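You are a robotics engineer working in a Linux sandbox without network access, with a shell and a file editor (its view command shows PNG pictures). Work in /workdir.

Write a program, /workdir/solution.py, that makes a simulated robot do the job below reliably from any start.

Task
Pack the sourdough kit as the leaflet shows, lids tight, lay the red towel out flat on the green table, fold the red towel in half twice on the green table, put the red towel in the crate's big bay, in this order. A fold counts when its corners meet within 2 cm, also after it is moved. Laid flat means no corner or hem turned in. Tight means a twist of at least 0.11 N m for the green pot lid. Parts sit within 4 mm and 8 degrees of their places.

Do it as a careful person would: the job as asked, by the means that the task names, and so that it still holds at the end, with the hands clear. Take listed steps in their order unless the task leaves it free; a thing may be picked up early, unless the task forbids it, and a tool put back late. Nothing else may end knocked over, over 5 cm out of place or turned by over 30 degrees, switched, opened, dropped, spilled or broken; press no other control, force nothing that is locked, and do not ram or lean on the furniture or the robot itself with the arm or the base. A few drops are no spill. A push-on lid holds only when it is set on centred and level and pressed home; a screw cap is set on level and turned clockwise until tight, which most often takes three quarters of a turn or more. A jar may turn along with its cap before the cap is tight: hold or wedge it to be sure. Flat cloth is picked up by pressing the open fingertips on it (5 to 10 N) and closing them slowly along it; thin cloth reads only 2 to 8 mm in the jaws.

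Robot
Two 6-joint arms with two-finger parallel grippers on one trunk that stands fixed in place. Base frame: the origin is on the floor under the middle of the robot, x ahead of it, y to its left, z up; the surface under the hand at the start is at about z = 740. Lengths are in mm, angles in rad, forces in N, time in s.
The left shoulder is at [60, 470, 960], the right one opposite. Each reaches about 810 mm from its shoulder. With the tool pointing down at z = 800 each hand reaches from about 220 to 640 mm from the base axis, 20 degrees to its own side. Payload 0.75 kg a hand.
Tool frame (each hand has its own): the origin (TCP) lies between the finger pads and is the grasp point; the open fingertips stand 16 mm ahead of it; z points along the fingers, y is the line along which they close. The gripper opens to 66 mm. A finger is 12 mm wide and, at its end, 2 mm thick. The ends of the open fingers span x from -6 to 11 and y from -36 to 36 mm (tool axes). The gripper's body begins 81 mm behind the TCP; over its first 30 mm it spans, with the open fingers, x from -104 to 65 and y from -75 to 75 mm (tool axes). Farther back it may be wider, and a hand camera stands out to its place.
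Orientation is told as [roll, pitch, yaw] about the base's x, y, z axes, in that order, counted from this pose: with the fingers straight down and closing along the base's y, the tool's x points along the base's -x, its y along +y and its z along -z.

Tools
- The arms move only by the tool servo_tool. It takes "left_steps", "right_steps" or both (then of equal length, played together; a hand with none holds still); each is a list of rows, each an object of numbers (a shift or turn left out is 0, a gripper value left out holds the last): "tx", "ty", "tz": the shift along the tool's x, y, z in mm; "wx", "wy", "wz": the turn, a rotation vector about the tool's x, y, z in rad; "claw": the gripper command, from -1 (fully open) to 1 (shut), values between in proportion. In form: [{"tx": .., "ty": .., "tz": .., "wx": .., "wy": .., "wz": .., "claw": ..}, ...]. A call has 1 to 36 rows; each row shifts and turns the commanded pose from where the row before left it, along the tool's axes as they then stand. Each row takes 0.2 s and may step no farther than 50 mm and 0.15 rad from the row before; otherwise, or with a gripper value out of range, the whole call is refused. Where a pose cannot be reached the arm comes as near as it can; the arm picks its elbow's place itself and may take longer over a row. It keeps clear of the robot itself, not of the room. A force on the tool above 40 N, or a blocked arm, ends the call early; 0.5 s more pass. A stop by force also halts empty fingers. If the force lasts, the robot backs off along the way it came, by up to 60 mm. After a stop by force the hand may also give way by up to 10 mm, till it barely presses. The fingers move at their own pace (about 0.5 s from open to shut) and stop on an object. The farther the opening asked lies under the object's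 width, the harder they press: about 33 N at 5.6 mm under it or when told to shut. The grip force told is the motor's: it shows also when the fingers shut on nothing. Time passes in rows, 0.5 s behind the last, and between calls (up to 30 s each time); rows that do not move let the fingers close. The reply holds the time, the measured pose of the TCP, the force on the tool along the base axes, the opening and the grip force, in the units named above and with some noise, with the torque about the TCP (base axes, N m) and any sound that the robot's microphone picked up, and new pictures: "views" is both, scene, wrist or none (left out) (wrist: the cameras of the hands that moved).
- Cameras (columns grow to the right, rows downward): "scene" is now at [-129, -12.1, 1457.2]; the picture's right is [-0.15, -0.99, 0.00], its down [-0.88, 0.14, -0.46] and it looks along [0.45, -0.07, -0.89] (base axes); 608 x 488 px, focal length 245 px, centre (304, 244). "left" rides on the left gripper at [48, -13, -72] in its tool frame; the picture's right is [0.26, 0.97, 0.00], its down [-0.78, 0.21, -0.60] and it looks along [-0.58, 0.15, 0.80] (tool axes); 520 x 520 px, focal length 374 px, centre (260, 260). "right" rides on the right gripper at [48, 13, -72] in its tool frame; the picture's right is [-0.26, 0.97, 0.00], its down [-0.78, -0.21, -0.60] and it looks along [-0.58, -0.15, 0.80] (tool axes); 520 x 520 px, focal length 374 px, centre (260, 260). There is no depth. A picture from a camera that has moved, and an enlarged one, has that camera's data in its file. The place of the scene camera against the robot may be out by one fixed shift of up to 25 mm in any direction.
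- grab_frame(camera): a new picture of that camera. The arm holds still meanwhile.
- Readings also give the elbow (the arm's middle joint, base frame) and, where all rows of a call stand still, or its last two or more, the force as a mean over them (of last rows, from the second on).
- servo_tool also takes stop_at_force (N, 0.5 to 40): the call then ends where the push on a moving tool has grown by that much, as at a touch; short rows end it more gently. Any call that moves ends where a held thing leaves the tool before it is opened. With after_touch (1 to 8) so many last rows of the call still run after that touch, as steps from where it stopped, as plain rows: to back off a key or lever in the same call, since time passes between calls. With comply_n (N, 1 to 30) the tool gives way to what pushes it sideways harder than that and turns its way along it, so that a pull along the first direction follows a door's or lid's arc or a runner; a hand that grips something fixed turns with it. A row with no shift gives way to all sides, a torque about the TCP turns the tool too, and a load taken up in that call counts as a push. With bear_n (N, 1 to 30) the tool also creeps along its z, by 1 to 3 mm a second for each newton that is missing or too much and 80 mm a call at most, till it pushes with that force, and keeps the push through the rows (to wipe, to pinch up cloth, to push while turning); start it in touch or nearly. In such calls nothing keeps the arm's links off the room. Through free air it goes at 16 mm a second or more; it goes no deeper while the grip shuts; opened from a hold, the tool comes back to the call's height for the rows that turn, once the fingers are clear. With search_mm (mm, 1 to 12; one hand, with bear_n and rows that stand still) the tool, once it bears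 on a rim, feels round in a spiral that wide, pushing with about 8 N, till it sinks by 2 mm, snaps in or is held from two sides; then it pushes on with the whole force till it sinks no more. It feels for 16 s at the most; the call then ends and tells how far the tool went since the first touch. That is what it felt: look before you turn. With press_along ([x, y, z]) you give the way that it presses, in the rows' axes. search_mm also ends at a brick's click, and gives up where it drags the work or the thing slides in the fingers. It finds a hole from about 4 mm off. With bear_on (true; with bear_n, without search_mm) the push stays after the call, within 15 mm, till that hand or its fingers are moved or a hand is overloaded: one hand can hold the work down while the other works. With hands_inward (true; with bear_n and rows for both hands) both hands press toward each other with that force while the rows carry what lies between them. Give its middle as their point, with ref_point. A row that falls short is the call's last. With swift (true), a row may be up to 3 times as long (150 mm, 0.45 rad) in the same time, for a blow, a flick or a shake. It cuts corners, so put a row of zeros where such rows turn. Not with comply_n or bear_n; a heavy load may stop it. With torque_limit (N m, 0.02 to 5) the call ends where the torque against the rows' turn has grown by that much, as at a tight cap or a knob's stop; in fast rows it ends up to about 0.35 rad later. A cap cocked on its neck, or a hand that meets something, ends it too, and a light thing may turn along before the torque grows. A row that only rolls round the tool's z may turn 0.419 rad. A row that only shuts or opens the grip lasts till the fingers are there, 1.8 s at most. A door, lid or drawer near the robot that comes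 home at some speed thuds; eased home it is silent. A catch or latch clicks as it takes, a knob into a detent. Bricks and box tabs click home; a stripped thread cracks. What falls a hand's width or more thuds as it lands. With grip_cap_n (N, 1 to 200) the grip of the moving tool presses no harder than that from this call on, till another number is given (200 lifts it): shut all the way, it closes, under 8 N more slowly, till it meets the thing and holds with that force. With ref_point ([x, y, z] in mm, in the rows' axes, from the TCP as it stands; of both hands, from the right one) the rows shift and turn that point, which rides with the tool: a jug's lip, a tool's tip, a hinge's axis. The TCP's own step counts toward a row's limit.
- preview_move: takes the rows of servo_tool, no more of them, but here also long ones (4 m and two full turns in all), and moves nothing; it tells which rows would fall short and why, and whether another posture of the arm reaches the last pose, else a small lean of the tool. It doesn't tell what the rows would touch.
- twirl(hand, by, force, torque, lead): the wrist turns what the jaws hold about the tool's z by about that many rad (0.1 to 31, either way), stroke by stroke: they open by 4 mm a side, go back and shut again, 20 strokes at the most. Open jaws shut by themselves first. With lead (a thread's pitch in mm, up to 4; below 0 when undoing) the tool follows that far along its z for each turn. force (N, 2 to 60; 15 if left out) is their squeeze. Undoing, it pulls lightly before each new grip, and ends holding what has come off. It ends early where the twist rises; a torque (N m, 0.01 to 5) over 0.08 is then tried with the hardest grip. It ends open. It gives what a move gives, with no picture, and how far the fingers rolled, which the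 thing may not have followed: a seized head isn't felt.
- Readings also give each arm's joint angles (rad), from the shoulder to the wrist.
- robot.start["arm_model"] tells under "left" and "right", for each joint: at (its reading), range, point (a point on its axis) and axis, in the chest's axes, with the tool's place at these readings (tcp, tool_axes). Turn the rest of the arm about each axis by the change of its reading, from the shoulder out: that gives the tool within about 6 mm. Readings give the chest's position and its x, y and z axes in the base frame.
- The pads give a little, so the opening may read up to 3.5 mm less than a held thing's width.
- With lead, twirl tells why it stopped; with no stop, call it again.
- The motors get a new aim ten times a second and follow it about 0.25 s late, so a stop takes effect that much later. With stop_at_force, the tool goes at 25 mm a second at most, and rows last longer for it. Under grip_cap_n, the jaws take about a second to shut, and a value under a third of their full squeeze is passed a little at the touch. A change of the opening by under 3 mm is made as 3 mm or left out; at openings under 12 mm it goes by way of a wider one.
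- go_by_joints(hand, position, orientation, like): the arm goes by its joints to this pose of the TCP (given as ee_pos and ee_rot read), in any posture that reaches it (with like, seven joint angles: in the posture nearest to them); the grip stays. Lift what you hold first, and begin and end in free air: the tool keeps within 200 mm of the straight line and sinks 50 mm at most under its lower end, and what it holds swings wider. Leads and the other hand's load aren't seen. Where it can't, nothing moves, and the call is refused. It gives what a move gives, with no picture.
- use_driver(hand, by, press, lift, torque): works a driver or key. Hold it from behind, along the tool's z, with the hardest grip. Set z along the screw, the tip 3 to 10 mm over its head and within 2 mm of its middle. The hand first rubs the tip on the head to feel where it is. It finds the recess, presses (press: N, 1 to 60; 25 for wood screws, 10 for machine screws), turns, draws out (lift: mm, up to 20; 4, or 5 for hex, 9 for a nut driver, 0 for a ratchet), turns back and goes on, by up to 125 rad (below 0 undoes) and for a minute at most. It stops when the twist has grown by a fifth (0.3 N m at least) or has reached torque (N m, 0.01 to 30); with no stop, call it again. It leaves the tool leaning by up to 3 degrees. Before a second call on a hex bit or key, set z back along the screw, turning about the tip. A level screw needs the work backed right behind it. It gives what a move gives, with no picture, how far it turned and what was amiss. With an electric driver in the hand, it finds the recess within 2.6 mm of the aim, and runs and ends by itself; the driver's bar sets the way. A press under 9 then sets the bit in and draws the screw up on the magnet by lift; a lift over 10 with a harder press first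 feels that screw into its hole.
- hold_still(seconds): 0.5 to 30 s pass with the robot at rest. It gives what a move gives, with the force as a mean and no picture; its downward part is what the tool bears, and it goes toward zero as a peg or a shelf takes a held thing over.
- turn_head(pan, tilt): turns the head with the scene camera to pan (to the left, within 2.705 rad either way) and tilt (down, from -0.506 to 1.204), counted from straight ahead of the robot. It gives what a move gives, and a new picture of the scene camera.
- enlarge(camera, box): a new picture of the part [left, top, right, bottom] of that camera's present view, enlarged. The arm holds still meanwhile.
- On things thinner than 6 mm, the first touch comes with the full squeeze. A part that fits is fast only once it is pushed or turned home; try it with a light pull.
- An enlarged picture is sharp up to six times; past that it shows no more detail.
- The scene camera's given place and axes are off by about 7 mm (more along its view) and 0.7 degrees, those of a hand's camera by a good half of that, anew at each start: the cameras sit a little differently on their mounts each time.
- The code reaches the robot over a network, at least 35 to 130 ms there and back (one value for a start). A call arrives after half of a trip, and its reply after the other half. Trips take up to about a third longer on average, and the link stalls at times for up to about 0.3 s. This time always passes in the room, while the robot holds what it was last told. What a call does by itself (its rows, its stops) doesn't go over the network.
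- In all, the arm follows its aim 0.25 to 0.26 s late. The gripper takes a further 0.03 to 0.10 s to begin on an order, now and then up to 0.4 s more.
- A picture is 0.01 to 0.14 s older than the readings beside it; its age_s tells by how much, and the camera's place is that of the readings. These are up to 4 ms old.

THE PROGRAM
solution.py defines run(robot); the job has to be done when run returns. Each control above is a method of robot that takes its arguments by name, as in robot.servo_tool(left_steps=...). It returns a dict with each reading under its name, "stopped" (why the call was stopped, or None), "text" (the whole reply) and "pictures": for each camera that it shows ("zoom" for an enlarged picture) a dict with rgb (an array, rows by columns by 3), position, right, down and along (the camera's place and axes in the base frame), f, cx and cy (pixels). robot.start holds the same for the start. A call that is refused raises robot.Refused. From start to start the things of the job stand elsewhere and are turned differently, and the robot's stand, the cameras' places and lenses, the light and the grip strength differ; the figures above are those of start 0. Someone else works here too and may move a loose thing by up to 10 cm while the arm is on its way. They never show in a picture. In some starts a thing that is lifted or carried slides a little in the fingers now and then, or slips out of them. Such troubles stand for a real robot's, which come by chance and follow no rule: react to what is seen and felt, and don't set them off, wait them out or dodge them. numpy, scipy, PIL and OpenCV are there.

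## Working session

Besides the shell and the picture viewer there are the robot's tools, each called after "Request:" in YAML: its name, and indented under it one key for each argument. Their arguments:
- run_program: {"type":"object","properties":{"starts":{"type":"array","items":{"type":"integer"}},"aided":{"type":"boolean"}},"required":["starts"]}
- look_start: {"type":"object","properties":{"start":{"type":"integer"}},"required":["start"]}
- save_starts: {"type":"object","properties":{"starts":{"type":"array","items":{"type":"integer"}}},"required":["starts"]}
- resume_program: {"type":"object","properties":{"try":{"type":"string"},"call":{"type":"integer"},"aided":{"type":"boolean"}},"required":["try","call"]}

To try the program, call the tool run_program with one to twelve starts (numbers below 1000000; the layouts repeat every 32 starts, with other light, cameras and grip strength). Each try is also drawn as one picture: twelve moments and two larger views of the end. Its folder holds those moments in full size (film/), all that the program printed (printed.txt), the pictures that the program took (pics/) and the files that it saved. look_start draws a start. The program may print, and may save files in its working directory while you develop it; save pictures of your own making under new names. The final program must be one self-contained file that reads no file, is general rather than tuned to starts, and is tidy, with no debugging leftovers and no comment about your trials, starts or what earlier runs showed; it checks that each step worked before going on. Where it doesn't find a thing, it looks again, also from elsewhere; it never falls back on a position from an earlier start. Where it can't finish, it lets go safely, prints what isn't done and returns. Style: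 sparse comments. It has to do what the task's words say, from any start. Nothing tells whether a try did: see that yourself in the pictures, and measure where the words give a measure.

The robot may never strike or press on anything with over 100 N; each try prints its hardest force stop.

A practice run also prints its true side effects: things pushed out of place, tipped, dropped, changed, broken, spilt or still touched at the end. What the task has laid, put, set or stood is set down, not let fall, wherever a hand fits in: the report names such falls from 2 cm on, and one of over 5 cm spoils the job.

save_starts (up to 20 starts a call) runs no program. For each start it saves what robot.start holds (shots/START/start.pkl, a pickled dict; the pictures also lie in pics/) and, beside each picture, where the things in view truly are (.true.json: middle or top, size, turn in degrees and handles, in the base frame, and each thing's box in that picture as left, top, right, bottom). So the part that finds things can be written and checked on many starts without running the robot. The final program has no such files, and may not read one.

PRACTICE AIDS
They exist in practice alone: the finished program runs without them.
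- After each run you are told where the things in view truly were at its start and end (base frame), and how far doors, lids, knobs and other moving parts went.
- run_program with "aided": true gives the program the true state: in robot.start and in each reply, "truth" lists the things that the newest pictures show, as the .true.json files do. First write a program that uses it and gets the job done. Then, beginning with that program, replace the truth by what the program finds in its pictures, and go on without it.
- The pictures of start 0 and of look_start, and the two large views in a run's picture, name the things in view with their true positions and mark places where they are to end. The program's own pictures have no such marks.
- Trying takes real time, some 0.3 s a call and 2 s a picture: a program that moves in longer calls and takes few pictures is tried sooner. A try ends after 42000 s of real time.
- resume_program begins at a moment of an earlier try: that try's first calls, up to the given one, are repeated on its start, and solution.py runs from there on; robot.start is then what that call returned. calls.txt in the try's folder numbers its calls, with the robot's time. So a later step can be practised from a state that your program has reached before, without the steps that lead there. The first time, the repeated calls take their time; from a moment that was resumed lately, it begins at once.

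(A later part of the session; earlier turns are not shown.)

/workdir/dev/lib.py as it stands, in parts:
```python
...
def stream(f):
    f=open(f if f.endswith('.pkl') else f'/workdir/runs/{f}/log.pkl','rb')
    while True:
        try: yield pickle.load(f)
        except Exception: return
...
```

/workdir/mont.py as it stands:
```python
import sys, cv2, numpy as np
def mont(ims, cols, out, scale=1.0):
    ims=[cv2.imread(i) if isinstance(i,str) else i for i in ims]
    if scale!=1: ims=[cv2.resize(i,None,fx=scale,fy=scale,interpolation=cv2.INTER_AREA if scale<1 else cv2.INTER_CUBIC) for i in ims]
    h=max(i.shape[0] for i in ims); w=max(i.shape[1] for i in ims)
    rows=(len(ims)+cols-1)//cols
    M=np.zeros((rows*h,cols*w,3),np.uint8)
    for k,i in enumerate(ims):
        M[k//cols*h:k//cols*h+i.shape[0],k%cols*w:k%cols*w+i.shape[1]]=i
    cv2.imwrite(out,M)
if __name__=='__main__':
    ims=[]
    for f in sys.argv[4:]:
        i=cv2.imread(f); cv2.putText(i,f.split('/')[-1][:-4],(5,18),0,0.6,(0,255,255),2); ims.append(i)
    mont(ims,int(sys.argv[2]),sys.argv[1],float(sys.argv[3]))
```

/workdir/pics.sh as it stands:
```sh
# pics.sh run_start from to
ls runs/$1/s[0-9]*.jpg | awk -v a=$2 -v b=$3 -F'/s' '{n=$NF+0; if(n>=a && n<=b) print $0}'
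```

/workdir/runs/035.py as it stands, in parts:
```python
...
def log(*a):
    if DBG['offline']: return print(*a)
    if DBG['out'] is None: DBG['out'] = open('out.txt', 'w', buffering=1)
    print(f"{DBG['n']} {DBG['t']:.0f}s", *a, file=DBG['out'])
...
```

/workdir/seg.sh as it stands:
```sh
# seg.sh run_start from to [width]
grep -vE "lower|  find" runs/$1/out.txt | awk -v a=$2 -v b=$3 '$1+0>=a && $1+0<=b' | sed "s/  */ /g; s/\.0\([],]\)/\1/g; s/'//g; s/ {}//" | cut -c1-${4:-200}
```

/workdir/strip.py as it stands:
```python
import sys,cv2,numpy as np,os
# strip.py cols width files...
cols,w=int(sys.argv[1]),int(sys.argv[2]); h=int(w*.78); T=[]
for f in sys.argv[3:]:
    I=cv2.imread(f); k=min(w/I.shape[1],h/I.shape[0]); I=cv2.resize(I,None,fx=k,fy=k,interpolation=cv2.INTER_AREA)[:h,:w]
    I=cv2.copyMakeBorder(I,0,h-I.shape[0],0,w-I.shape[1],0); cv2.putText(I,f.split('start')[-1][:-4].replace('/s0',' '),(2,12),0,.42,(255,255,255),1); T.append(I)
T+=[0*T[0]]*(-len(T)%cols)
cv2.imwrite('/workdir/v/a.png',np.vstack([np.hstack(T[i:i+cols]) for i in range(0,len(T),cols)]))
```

```bash
cd /workdir; cat src/50_scene.py | grep -v '#DBG'
```

```text
# ---------------------------------------------------------------- what is on the table

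POTS = (('green', 52, 62), ('yellow', 47, 56), ('purple', 42, 50), ('blue', 37, 44))
CELL = 4.0
GRID = np.stack(np.meshgrid(np.arange(140, 1080, CELL), np.arange(-920, 800, CELL), TABLE, indexing='ij'), -1)[:, :, 0]
STILL = spread(.4, .4, 0, 0, 0, .1)
LOOSE = spread(12, 12, 0, 0, 0, 8)
HALF_TURN = pose(R=spin(np.pi * Z))


def disk(radius):
    return cv2.getStructuringElement(cv2.MORPH_ELLIPSE, (2 * radius + 1,) * 2)


def morph(mask, operation, radius):
    return cv2.morphologyEx(np.uint8(mask), operation, disk(radius)) > 0


def cells(points):
    return np.clip(np.rint((points[..., :2] - GRID[0, 0, :2]) / CELL), 0, np.array(GRID.shape[:2]) - 1).astype(np.int32)


def footprint(points):
    hull = cv2.convexHull(cells(points)[:, ::-1].copy())
    return cv2.fillConvexPoly(np.zeros(GRID.shape[:2], np.float32), hull, 1.0)


class Scene:
    """The things on the table, as last seen."""

    def __init__(self, rig):
        self.rig = rig
        self.table, self.crate = Table(), Crate()
        self.pots, self.lids = [], []
        for (tint, width, height), (x, y, _) in zip(POTS, Crate.HOLES):
            r = width / 2
            self.pots.append(Thing(tint + ' pot', tint, [drum(r + .1, .4, height - 14), drum(r - 2.6, 20, height - 1.3)],
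                                   [((0, 0, height), r - 4.6)], pose([x, y, Crate.FLOOR])))
            self.lids.append(Thing(tint + ' lid', tint, [drum(r + .85, 0, 14.5)],
                                   seat=pose([x, y, Crate.FLOOR + height - 11])))
        self.brush = Thing('brush', 'wood', [drum(18.3, .4, 22), drum(19, 22, 31.5), drum(12.5, 42, 53.5)],
                           seat=pose([*Crate.HOLES[4][:2], Crate.FLOOR]))
        self.scraper = Thing('scraper', 'white', [block((-40, -2, 0), (40, 2, 60))],
                             seat=pose(Crate.SLOT + Crate.FLOOR * Z))
        self.rest = Thing('scraper rest', 'wood', [block((-40, -20, 0), (40, 20, 6)), block((-36, -7, 6), (36, 7, 18))])
        self.rest.width, self.rest.turns = 14, 1
        self.parts = [self.scraper, self.brush] + self.pots + self.lids
        self.packed = []
        self.towel = self.leaflet = self.home = None

    @property
    def known(self):
        return [thing for thing in [self.crate, self.rest] + self.parts if thing.T is not None]

    def on_table(self, points, margin=0.0):
        return (np.abs(carry(inverse(self.table.T), points)[..., :2]) < self.table.solids[0][1][:2] - margin).all(-1)

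    def overview(self):
        low, high, _ = self.table.solids[0]
        corners = [[x, y, z] for x, z in ((low[0] - 15, 0), (high[0], 45)) for y in (low[1] - 20, high[1] + 20)]
        return self.rig.overview(carry(self.table.T, corners), 1080)

    def find_table(self, pan, nod):
        """Finds the table and the crate, and from their edges the scene camera's true pose."""
        self.rig.face(pan, nod)
        head = self.rig.head
        patches = blobs(morph(sample(head.tint('table'), head.project(GRID)) > 0.5, cv2.MORPH_OPEN, 3), 10000)
        if not patches:
            raise Trouble('the green table is not in view')
        low, high = np.percentile(GRID[patches[0]], (0.5, 99.5), axis=0)
        self.table.T = standing([high[0] - 345, (low[1] + high[1]) / 2])
        view = self.overview()
        doubt, free = spread(1, 1, 20, 1.5, 1.5, 1.5), spread(80, 80, 0, 0, 0, 0)
        align(view, {self.table: free}, (), doubt, (40, 30, 20, 10, 6, 3), head.T)
        self.find_crate(view)
        align(view, {self.table: free, self.crate: LOOSE}, [self.crate], doubt, (4, 2, 2), head.T)
        head.T = view.T
        return view

    def best_place(self, view, thing, guesses, reach=24):
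        """Tries the guessed poses and leaves the thing at the best; returns how well it fits there."""
        options = []
        others = self.known
        for thing.T in guesses:
            score, shift = match(view, [(thing.tint, trace(view, thing, others))], reach)
            middle = thing.middle
            options.append((score, shifted(thing.T, view.onto(view.project(middle) + shift, middle[2]) - middle)))
        fits = []
        for score, thing.T in sorted(options, key=lambda option: -option[0])[:4]:
            found = align(view, {thing: LOOSE}, others)[0][thing]
            if thing is self.crate:
                fits.append(((score + found) / 2, thing.T))
            else:
                found = align(view, {thing: LOOSE}, others, reaches=(2, 2), any_edge=True)[0][thing]
                fits.append(((score + 3 * found) / 4 * overlap(view, thing, others), thing.T))
        score, thing.T = max(fits, key=first, default=(0, None))
        return score

    def find_crate(self, view):
        warm = (np.abs(view.chroma - np.float32([.28, -.42])) < (.21, .32)).all(2).astype(np.float32)
        plan = (sample(warm, view.project(GRID + 18 * Z)) > 0.5) & self.on_table(GRID)
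        guesses = []
        for patch in blobs(morph(ndimage.binary_fill_holes(plan), cv2.MORPH_OPEN, 4), 2000)[:1]:
            centre, (a, b), angle = cv2.minAreaRect(np.float32(GRID[patch][:, :2]))
            guesses = [standing(centre, (angle + 90 * (a > b) + half + more) * DEG)
                       for half in (0, 180) for more in (-4, -2, 0, 2, 4)]
        if self.crate.T is not None:
            guesses.append(self.crate.T)
        if self.best_place(view, self.crate, guesses) < 0.35:
            raise Trouble('the crate is not in view')
        self.follow_crate()

    def follow_crate(self):
        for part in self.packed:
            part.T = self.crate.T @ part.seat

    def ground(self, point):
        """The height of what lies under the point."""
        x, y, _ = carry(inverse(self.crate.T), point)
        if abs(x) < 126 and abs(y) < 195:
            return TABLE + (Crate.DECK if y < -65 else Crate.FLOOR)
        return TABLE + 3 * (self.towel[tuple(cells(point))] > 30)

    def postures(self, view, part, pixel, fallen):
        """The poses in which the part may stand or lie where that pixel shows it."""
        rise = part.width / 2 if fallen else part.height / 2 + 6 * (part is self.scraper and not part.was_held)
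        z = TABLE + Crate.DECK
        for _ in range(2):
            z = min(z, self.ground(view.onto(pixel, z + rise)))
        middle = view.onto(pixel, z + rise)
        if not self.on_table(middle) or any(norm(other.middle - middle) < 30 for other in self.known
                                            if other.tint == part.tint and other is not self.crate):
            return []
        yaws = range(-180, 0, 15) if not part.is_round else range(0, 360, 20) if fallen else [0]
        return [part.posed(middle, yaw * DEG, fallen) for yaw in yaws]

    def find_part(self, view, part, pixels=None, trust=0.1):
        """Looks for the part where it was, and standing or lying at the pixels or at any patch of its tint."""
        options = [({'wood': 0.48, 'white': 0.33}.get(part.tint, 0.24), None)]
        if pixels is None:
            marked = morph(view.tint(part.tint) > 0.5, cv2.MORPH_OPEN, 1)
            sizes, centres = cv2.connectedComponentsWithStats(np.uint8(marked))[2:]
            pixels = centres[(sizes[:, 4] > 120) & (sizes[:, 4] < 15000)]
        if part.T is not None:
            options.append((self.best_place(view, part, [part.T], 30) + trust, part.T))
        for fallen in (False, True)[:1 + (part.height > 20)]:
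            part.T = None
            guesses = [T for pixel in pixels for T in self.postures(view, part, pixel, fallen)]
            if part.was_held and part in self.parts and not fallen:
                guesses.append(self.crate.T @ part.seat)
            options.append((self.best_place(view, part, guesses) - fallen * (0.04 if part.was_held else 0.15), part.T))
        part.T = max(options, key=first)[1]

    def find_rest(self, view):
        """Its home is where it last stood with the scraper in it."""
        blade, before = self.scraper.T, self.rest.T
        if blade is not None and not self.scraper.was_held and tilt(blade) < 0.5:
            self.rest.T = self.home = shifted(blade, -6 * Z)
        elif before is not None:
            self.find_part(view, self.rest)
            found = before if self.rest.T is None else self.rest.T
            self.rest.T = found if found[:3, 0] @ before[:3, 0] > 0 else found @ HALF_TURN

    def find_clutter(self, view):
        """Estimates the heights of the towel and of the leaflet, which leans away from its foot."""
        inside = self.on_table(GRID, 12)
        self.towel = np.zeros(GRID.shape[:2], np.float32)
        red = (sample(view.tint('red'), view.project(GRID + 12 * Z)) > 0.5) & inside
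        for patch in blobs(morph(red, cv2.MORPH_CLOSE, 4), 300):
            self.towel[patch] = np.minimum(15 + 1.5 * CELL * ndimage.distance_transform_edt(patch), 60)[patch]
        self.leaflet = np.zeros_like(self.towel)
        white = (sample(view.tint('white'), view.project(GRID)) > 0.5) & inside
        for patch in blobs(morph(morph(white, cv2.MORPH_CLOSE, 1), cv2.MORPH_OPEN, 2), 1200):
            behind = np.cumsum(footprint(GRID[patch]), axis=0) * CELL
            self.leaflet = np.maximum(self.leaflet, np.minimum(2.8 * behind, 280), dtype=np.float32)

    def check_seat(self, view, part):
        """Takes a part off the packed ones if it clearly lies somewhere else."""
        self.find_part(view, part, trust=0.35)
        if part.T is not None and norm(part.middle - carry(self.crate.T @ part.seat, part.height / 2 * Z)) > 35:
            self.packed.remove(part)
        self.follow_crate()

    def look_around(self):
        """A picture of the table that shows the crate, with the head turned anew if need be."""
        if self.table.T is not None:
            with contextlib.suppress(Trouble):
                view = self.overview()
                self.find_crate(view)
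                return view
        for pan, nod in ((0.0, 0.85), (-0.25, 0.95), (0.25, 0.75)):
            with contextlib.suppress(Trouble):
                return self.find_table(pan, nod)
        raise Trouble('the green table with the crate is nowhere to be seen')

    def survey(self, handled=None):
        """Looks at the whole table with the arms out of the way."""
        self.rig.park()
        view = self.look_around()
        self.find_clutter(view)
        if handled in self.packed:
            self.check_seat(view, handled)
        wanted = [part for part in self.pots + self.lids + [self.brush, self.scraper] if part not in self.packed]
        for part in wanted:
            self.find_part(view, part)
        align(view, {part: LOOSE for part in wanted if part.T is not None}, self.known)
        self.find_rest(view)

    def search(self):
        """Looks for the parts that the scene camera misses through the hands' cameras."""
        for (x, y), arm in itertools.product(((300, 330), (270, 60), (480, 220), (480, 520)), self.rig.arms):
            missing = [part for part in self.parts if part.T is None]
            if not missing:
                return
            spot = np.array([x, arm.sign * y, 1030])
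            self.rig.park([other for other in self.rig.arms if other is not arm])
            arm.go(reaching(arm, spot, downward(arm.radial(spot))), rest=2)
            view = arm.picture()
            Fingers(arm.width).mask(view)
            view.T = arm.tool @ arm.mount
            for part in missing:
                self.find_part(view, part)

    def sight(self, arm, target=None, view=None):
        """Looks through the hand's camera: places what it holds and the target, and learns the arm's errors.

        Returns the share of each thing's outline that was seen."""
        view = view or arm.picture()
        view.T = arm.mount
        Fingers(arm.width).mask(view)
        held = self.check_hold(arm, view) if arm.load and arm.load.is_round else 0
        expected, slopes = arm.camera_model()
        doubt = slopes @ arm.doubt @ slopes.T + spread(.3, .3, .3, .08, .08, .08)
        others = self.known
        marks = [thing for thing in others if all(a.load is not thing for a in self.rig.arms)]
        view.T, reaches = expected, (6, 4, 2.5, 2)
        if np.trace(doubt[3:, 3:]) > (0.8 * DEG) ** 2 or np.trace(doubt[:3, :3]) > 4 ** 2:
            aim(view, marks, others, 88, range(-9, 10, 3))
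            aim(view, marks, others, 16, range(-2, 3))
            reaches = (20, 14, 10, 8) + reaches
        elif target is self.crate or target is self.rest:
            self.best_place(view, target, [target.T], 30)
        elif target is not None:
            self.find_part(view, target, [view.project(target.middle)])
            if target.T is None:
                raise Trouble(f'the {target.name} is no longer where it was')
        loose = {thing: LOOSE if thing is target else spread(1.5, 1.5, 1, 1, 1, .1) if thing in self.packed else STILL
                 for thing in marks}
        found, left = align(view, {**loose, self.table: spread(.4, .4, .3, 0, 0, .03)}, others, doubt, reaches, expected)
        change = gap(expected, view.T)
        if max(found.values()) > 0.6 and change @ np.linalg.solve(doubt, change) < 40:
            gain = arm.doubt @ slopes.T @ np.linalg.inv(doubt)
            arm.errors += gain @ change
            arm.doubt -= gain @ (doubt - left) @ gain.T
            arm.doubt[6:9, 6:9] += 0.02 * np.eye(3)
        if arm.load:
            arm.load.T, found[arm.load] = arm.tool @ arm.hold, held
        if target is not None:
            seen = arm.tool @ arm.mount @ inverse(view.T) @ target.T
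            target.T = shifted(target.T, (seen[:3, 3] - target.foot) * (1, 1, 0))
        self.follow_crate()
        return found

    def check_hold(self, arm, view):
        """Finds how a round part sits in the fingers, where it may have slid or pivoted."""
        part, fits = arm.load, []
        pivoted = [pose(PAD, spin(angle * DEG * Y)) @ pose(-PAD) @ arm.hold for angle in range(-24, 25, 3)]
        for poses in ([arm.hold], pivoted):
            slide(view, part, poses, np.array([[x, 0, z] for x in range(-8, 9) for z in range(-8, 11)]))
            found = align(view, {part: spread(2, 1, 2, 2, 3, 1)}, reaches=(7, 5, 3, 2, 2), any_edge=True)[0][part]
            fits.append((found, part.T))
        found, hold = max(fits, key=first)
        if found > 0.6:
            arm.hold = hold
        part.T = arm.tool @ arm.hold
        return found

    def follow_moved_crate(self):
        """Finds the crate again near its last place, while an arm may hide some of it."""
        guesses = [self.crate.T @ pose(R=spin(angle * DEG * Z)) for angle in range(-30, 31, 3)]
        if self.best_place(self.overview(), self.crate, guesses, 120) < 0.3:
            raise Trouble('the crate is not in view')
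        self.follow_crate()

    def check_blade(self, arm):
        """Finds from the scene camera how the scraper sits in the fingers; tells whether enough of it shows."""
        part, fits = arm.load, []
        part.T = arm.tool @ arm.hold
        view = self.rig.overview(part.middle + [[-20, -20, -20], [20, 20, 20]], 1400)
        axes = np.kron(np.eye(2), part.T[:3, :3])
        for angle in range(-30, 31, 10):
            part.T = arm.tool @ pose(PAD, spin(angle * DEG * Y)) @ pose(-PAD) @ arm.hold
            found = align(view, {part: axes @ spread(6, .3, 6, .1, 8, .1) @ axes.T}, reaches=(20, 14, 9, 6, 4, 2.5))[0][part]
            fits.append((found - abs(angle) / 250, inverse(arm.tool) @ part.T))
        found, hold = max(fits, key=first)
        if found > 0.35:
            arm.hold = hold
        part.T = arm.tool @ arm.hold
        return found > 0.35

    def calibrate(self):
        """Shows each hand's camera the things on its side from several poses."""
        parts = np.mean([part.foot for part in self.parts if part.T is not None], 0)
        marks = {self.rig.left: parts, self.rig.right: carry(self.crate.T, -80 * Y)}
        stations = []
        for turn, lean, back, z in ((0, 0, 150, 1010), (-60, 0, 120, 930), (0, 28, 190, 920), (60, 0, 120, 930)):
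            goals = {}
            for arm, mark in marks.items():
                yaw = arm.radial(mark) + turn * DEG
                spot = (mark - back * heading(yaw) - arm.shoulder)[:2]
                spot = arm.shoulder[:2] + unit(spot) * np.clip(norm(spot), 240 + 3 * lean, 430)
                goals[arm] = pose([*spot, z], downward(bearing(mark[:2] - spot + 40 * heading(yaw)[:2]), lean * DEG))
            self.rig.go(goals, rest=2)
            stations.append((self.rig.reply, {arm: arm.picture() for arm in marks}))
        for arm in marks:
            arm.find_mount([views[arm] for _, views in stations])
        for self.rig.reply, views in stations:
            for arm, view in views.items():
                self.sight(arm, view=view)
        self.recentre()

    def recentre(self):
        """A shift that both arms seem to have is the scene camera's."""
        offset = np.mean([arm.errors[6:9] for arm in self.rig.arms], 0) * (1, 1, 0)
        for arm in self.rig.arms:
            arm.errors[6:9] -= offset
        for thing in [self.rig.head, self.table] + self.known:
            thing.T = shifted(thing.T, -offset)
        self.survey()
```

```bash
cd /workdir; ls runs/037_start75 | head -40; tail -5 runs/037_start75/out.txt | cut -c1-300; ls runs/037_start75/*.txt; grep -i "brush" runs/037_start75/*.txt | grep -v out.txt | cut -c1-400 | tail -5; python3 strip.py 2 900 $(bash pics.sh 037_start75 160 200 | head -2)
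```

```text
calls.txt
ck_0947_packed.pkl
ck_1117_aside.pkl
ck_1408_flat.pkl
ck_1451_aside.pkl
d0010_survey.jpg
d0022_left.jpg
d0022_right.jpg
d0029_survey.jpg
d0032_right.jpg
d0049_survey.jpg
d0052_right.jpg
d0069_survey.jpg
d0072_left.jpg
d0082_blade.jpg
d0091_blade.jpg
d0095_right.jpg
d0096_blade.jpg
d0131_survey.jpg
d0134_left.jpg
d0143_hold.jpg
d0143_left.jpg
d0152_right.jpg
d0167_survey.jpg
d0169_search.jpg
d0172_search.jpg
d0175_search.jpg
d0178_search.jpg
d0181_search.jpg
d0184_search.jpg
d0187_search.jpg
d0190_search.jpg
d0197_survey.jpg
d0199_search.jpg
d0202_search.jpg
d0205_search.jpg
d0208_search.jpg
d0211_search.jpg
d0214_search.jpg
d0217_search.jpg
1594 2900s   CLOTH  [[567, 286, 765], [383, 45, 741], [576, -203, 741], [378, -12, 741]] 0.45 781.0 {}
1594 2900s REGRIP right True [3]
1599 2909s   look area 0.501 flaw 41.8 [140.4 281.9 516.6 273.4] [[415, -35], [645, -198], [591, 315], [416, 105]] [([619, 270], 69), ([570, 280], 101), ([380, 55], 90), ([379, -4], 91), ([622, -180], 97), ([658, -119], 124)]
1599 2909s   CLOTH  [[569, 290, 765], [382, 55, 741], [594, -152, 767], [380, -4, 741]] 0.48 775.0 {}
1603 2918s CAP
runs/037_start75/calls.txt
runs/037_start75/out.txt
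runs/037_start75/printed.txtTraceback (most recent call last):
  File "/workdir/strip.py", line 7, in <module>
    T+=[0*T[0]]*(-len(T)%cols)
          ~^^^
IndexError: list index out of range
```

View /workdir/v/a.png

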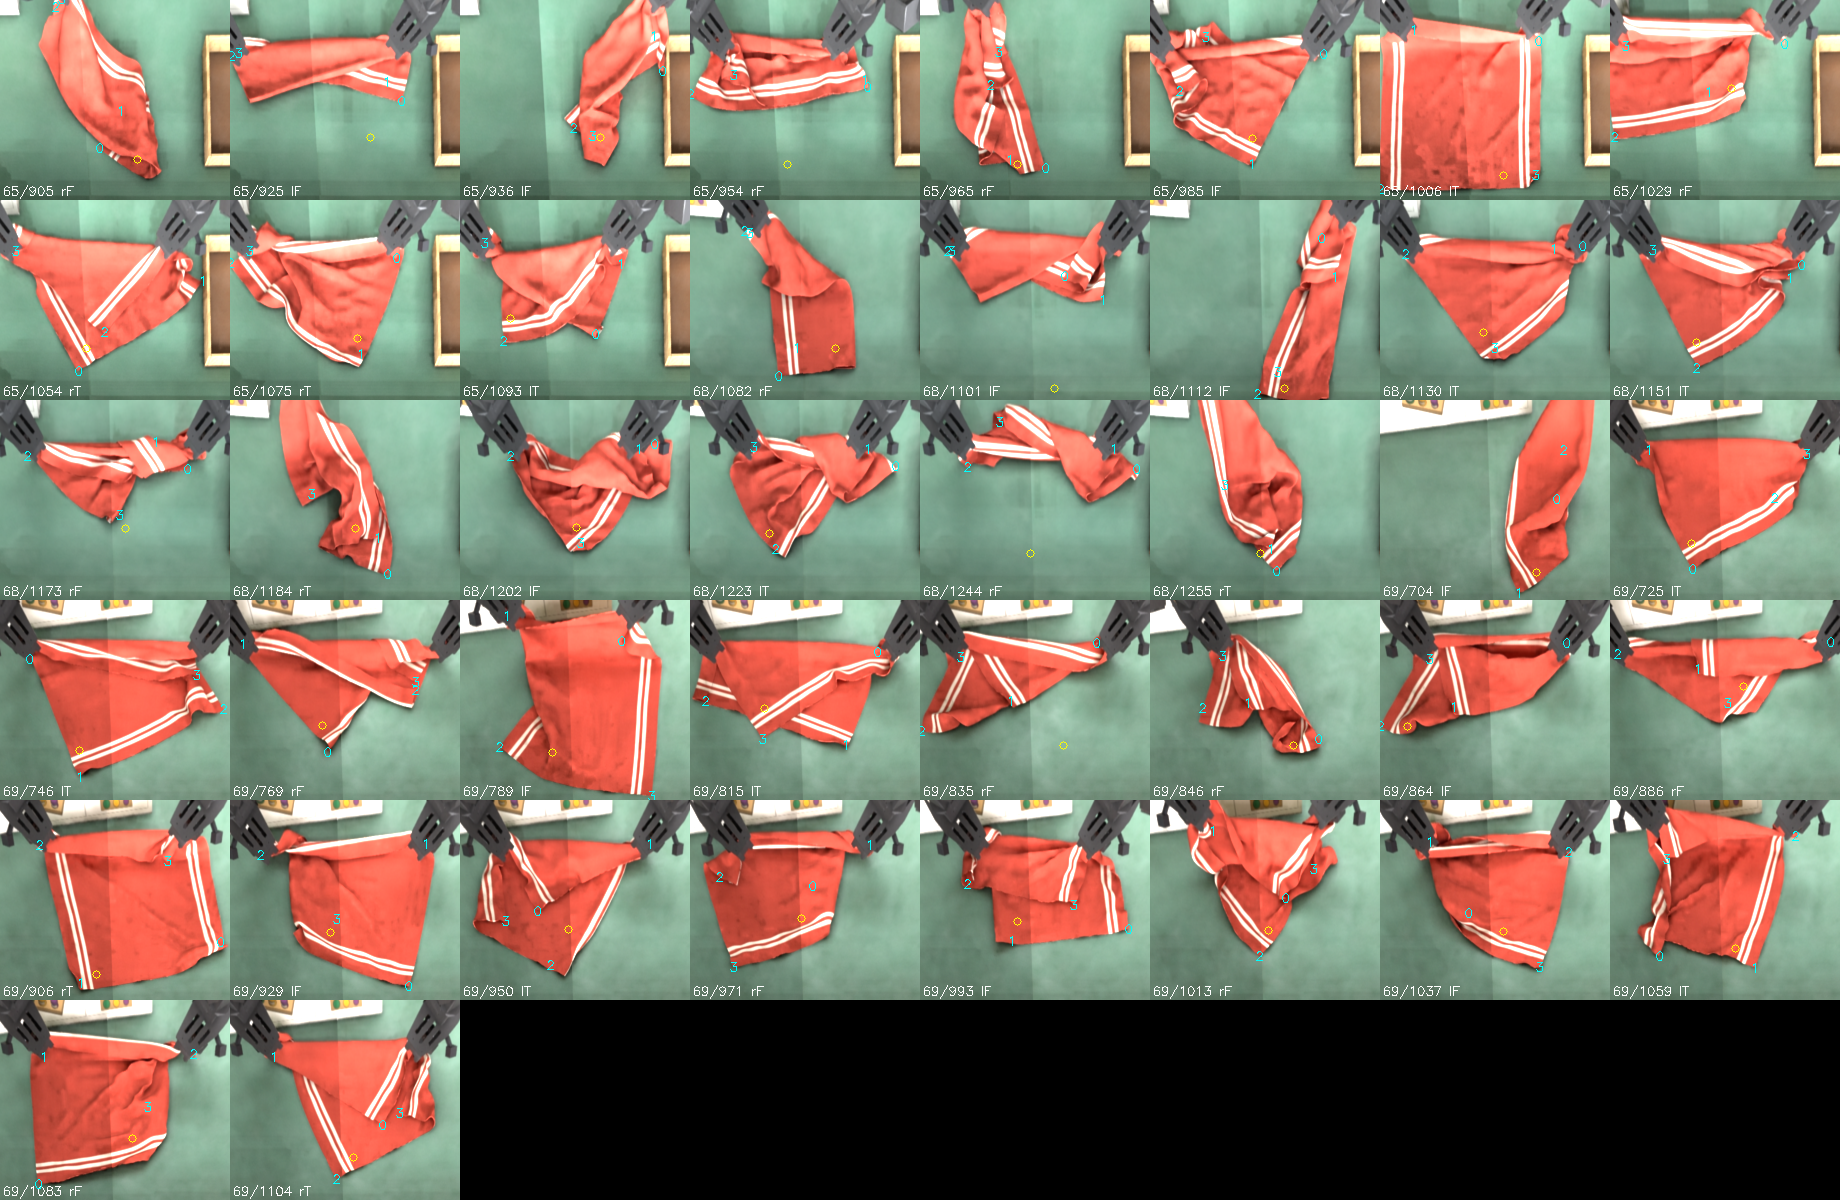

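```bash
cd /workdir; python3 strip.py 1 1400 runs/037_start75/d0167_survey.jpg; cd dev; python3 - <<'E'
from lib import *
import itertools
for i,e in enumerate(stream('../runs/037_start75/log.pkl')):
    if i in (166,168,171,174,177,180,183,186,189,196):
        r=e[2] if isinstance(e,tuple) else e
        t=r.get('truth') if isinstance(r,dict) else None
        if t: print(i,[ (x['name'],x.get('middle'),x.get('tilt')) for x in t if 'brush' in x['name']])
    if i>200: break
E
```

```text
166 [('round flour brush', None, 0)]
168 [('round flour brush', None, 0)]
171 [('round flour brush', None, 0)]
174 [('round flour brush', None, 0)]
177 [('round flour brush', None, 0)]
180 [('round flour brush', None, 0)]
183 [('round flour brush', None, 0)]
186 [('round flour brush', None, 0)]
189 [('round flour brush', None, 0)]
196 [('round flour brush', None, 0)]
```

View /workdir/v/a.png

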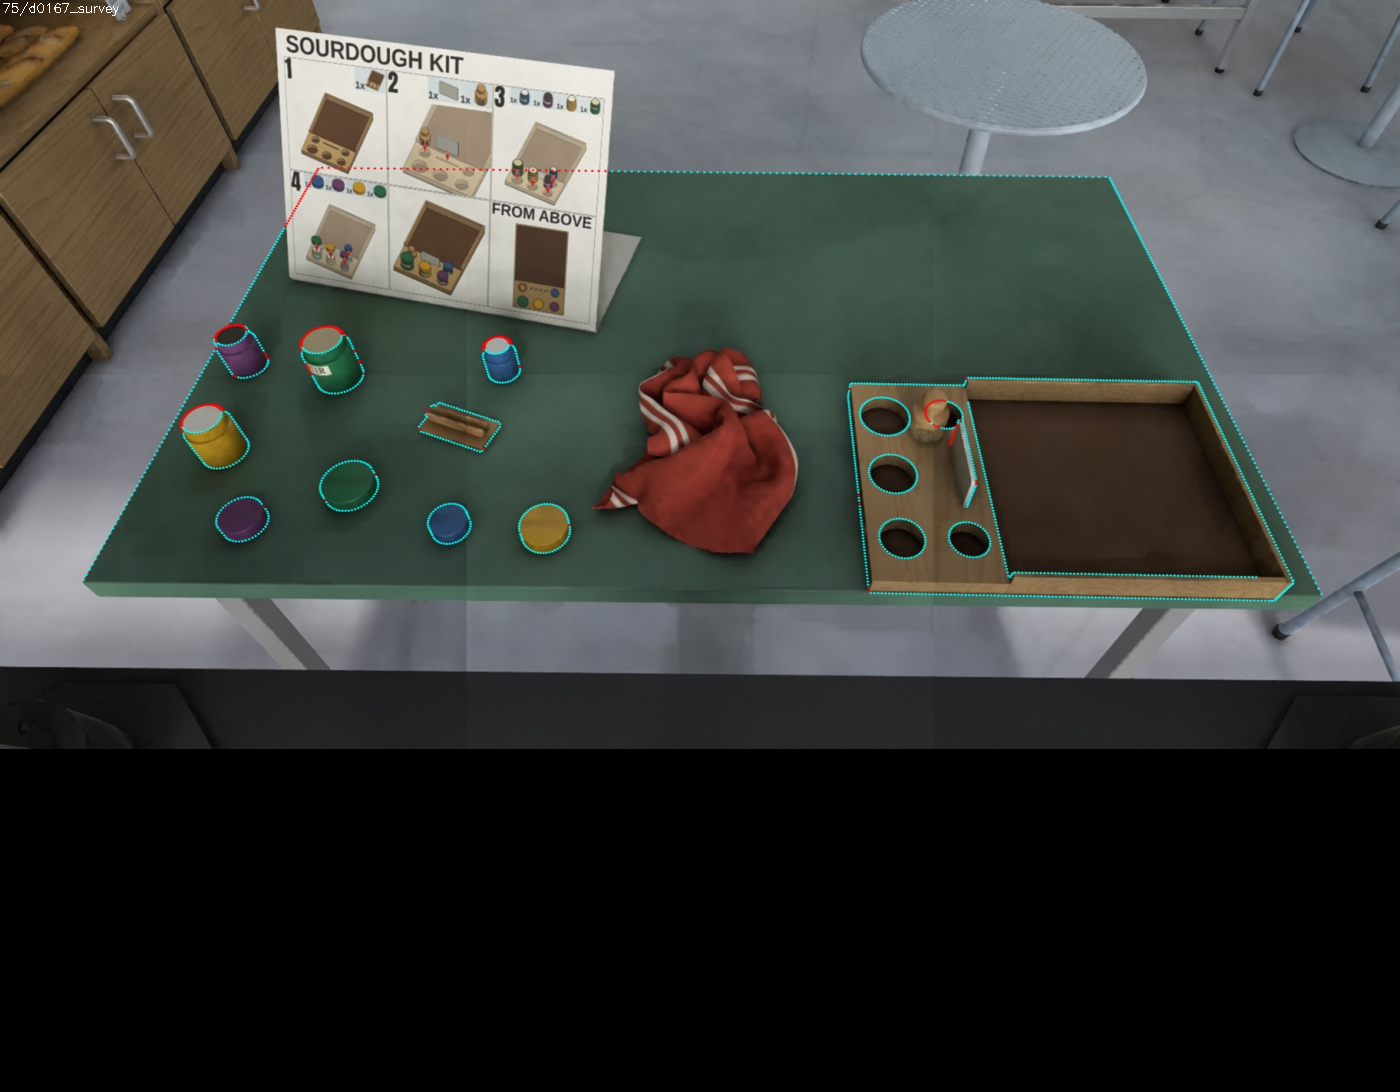

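```bash
cd /workdir; bash seg.sh 037_start77 420 475 190 | grep -v "turn " | head -24; ls runs/037_start77/d04*; echo; bash seg.sh 037_start78 950 992 260 | grep -vE "look|moved" | head -30
```

```text
424 536s regrasp [ 1.3 0.2 -0.1]
436 551s DONE green lid
436 551s SEAT green lid [-0.4 -1.1 0.8] tilt 0 yaw 140.0 z [796, 811] crate [547, -548] -146.0 F [-1.2, 0.6, -3.8]
443 554s UNPACKED green lid
443 554s TRUE crate [547, -548, 758] tilt 0 yaw -146.0 est-true [ 0.3 -1.5 0.4] tilt 0.0 yaw -146.0
451 572s hop green lid [ 521.7 -372.5 796. ] right lean 0 to None cost 0
455 581s sight right [ 0.3 -0.2 -0.4 0.1 -0. -0. ] chi 2.2 held 0.00 {crate: 0.9, scraper: 0.3, yellow pot: 0.2, green lid: 0.6, table: 0.8}
455 581s TRUE green lid [521, -372, 804] tilt 0 yaw 140.0 est-true [ 0.6 -1.3 -0.4] tilt 0.0 yaw -146.0
460 586s taking green lid [ 0.1 -0.1 -0.7]
462 588s took green lid 52.9
465 591s hold green lid 0.86 [-0.8 -0.1 -1.3 0.4 -1.5 -0. ] 0.83 0.86
465 591s sight right [ 0.1 0.1 -0.1 0. -0. -0. ] chi 0.5 held 0.86 {crate: 0.9, scraper: 0.4, brush: 0.1, table: 0.8}
465 591s TRUE green lid [522, -374, 839] tilt 1 yaw 139.0 est-true [ 0.3 -1.6 0.2] tilt 1.4 yaw -146.5
runs/037_start77/d0443_survey.jpg
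runs/037_start77/d0445_search.jpg
runs/037_start77/d0448_search.jpg
runs/037_start77/d0451_search.jpg
runs/037_start77/d0455_right.jpg
runs/037_start77/d0465_hold.jpg
runs/037_start77/d0465_right.jpg

955 1340s CLOTH [[480, 142, 745], [465, 146, 746], [470, 142, 743], [478, 137, 743]] 0.27 763.0
955 1340s CHECKPOINT fold2
963 1340s CLOTH [[480, 142, 745], [465, 146, 746], [470, 142, 743], [478, 137, 743]] 0.27 763.0
969 1354s pinch right [313.4 48.1 742. ] lean 8 [-9.5 6.4 2. ] 0.0 50.0 9
970 1355s ! servo_tool {stopped: stopped in row 4 (right hand): the held thing left the tool; the commanded pose is now the measured one}
970 1355s raised [(right, 0.0)]
970 1355s TROUBLE the fingers miss the folded towel
981 1364s CLOTH [[484, 139, 746], [469, 144, 747], [477, 142, 743], [486, 136, 744]] 0.27 763.0
988 1377s pinch right [311.6 54.7 742. ] lean 8 [-9.2 6.5 1.5] 0.0 50.0 9
989 1379s ! servo_tool {stopped: stopped in row 4 (right hand): the held thing left the tool; the commanded pose is now the measured one}
989 1379s raised [(right, 0.0)]
989 1379s TROUBLE the fingers miss the folded towel
```

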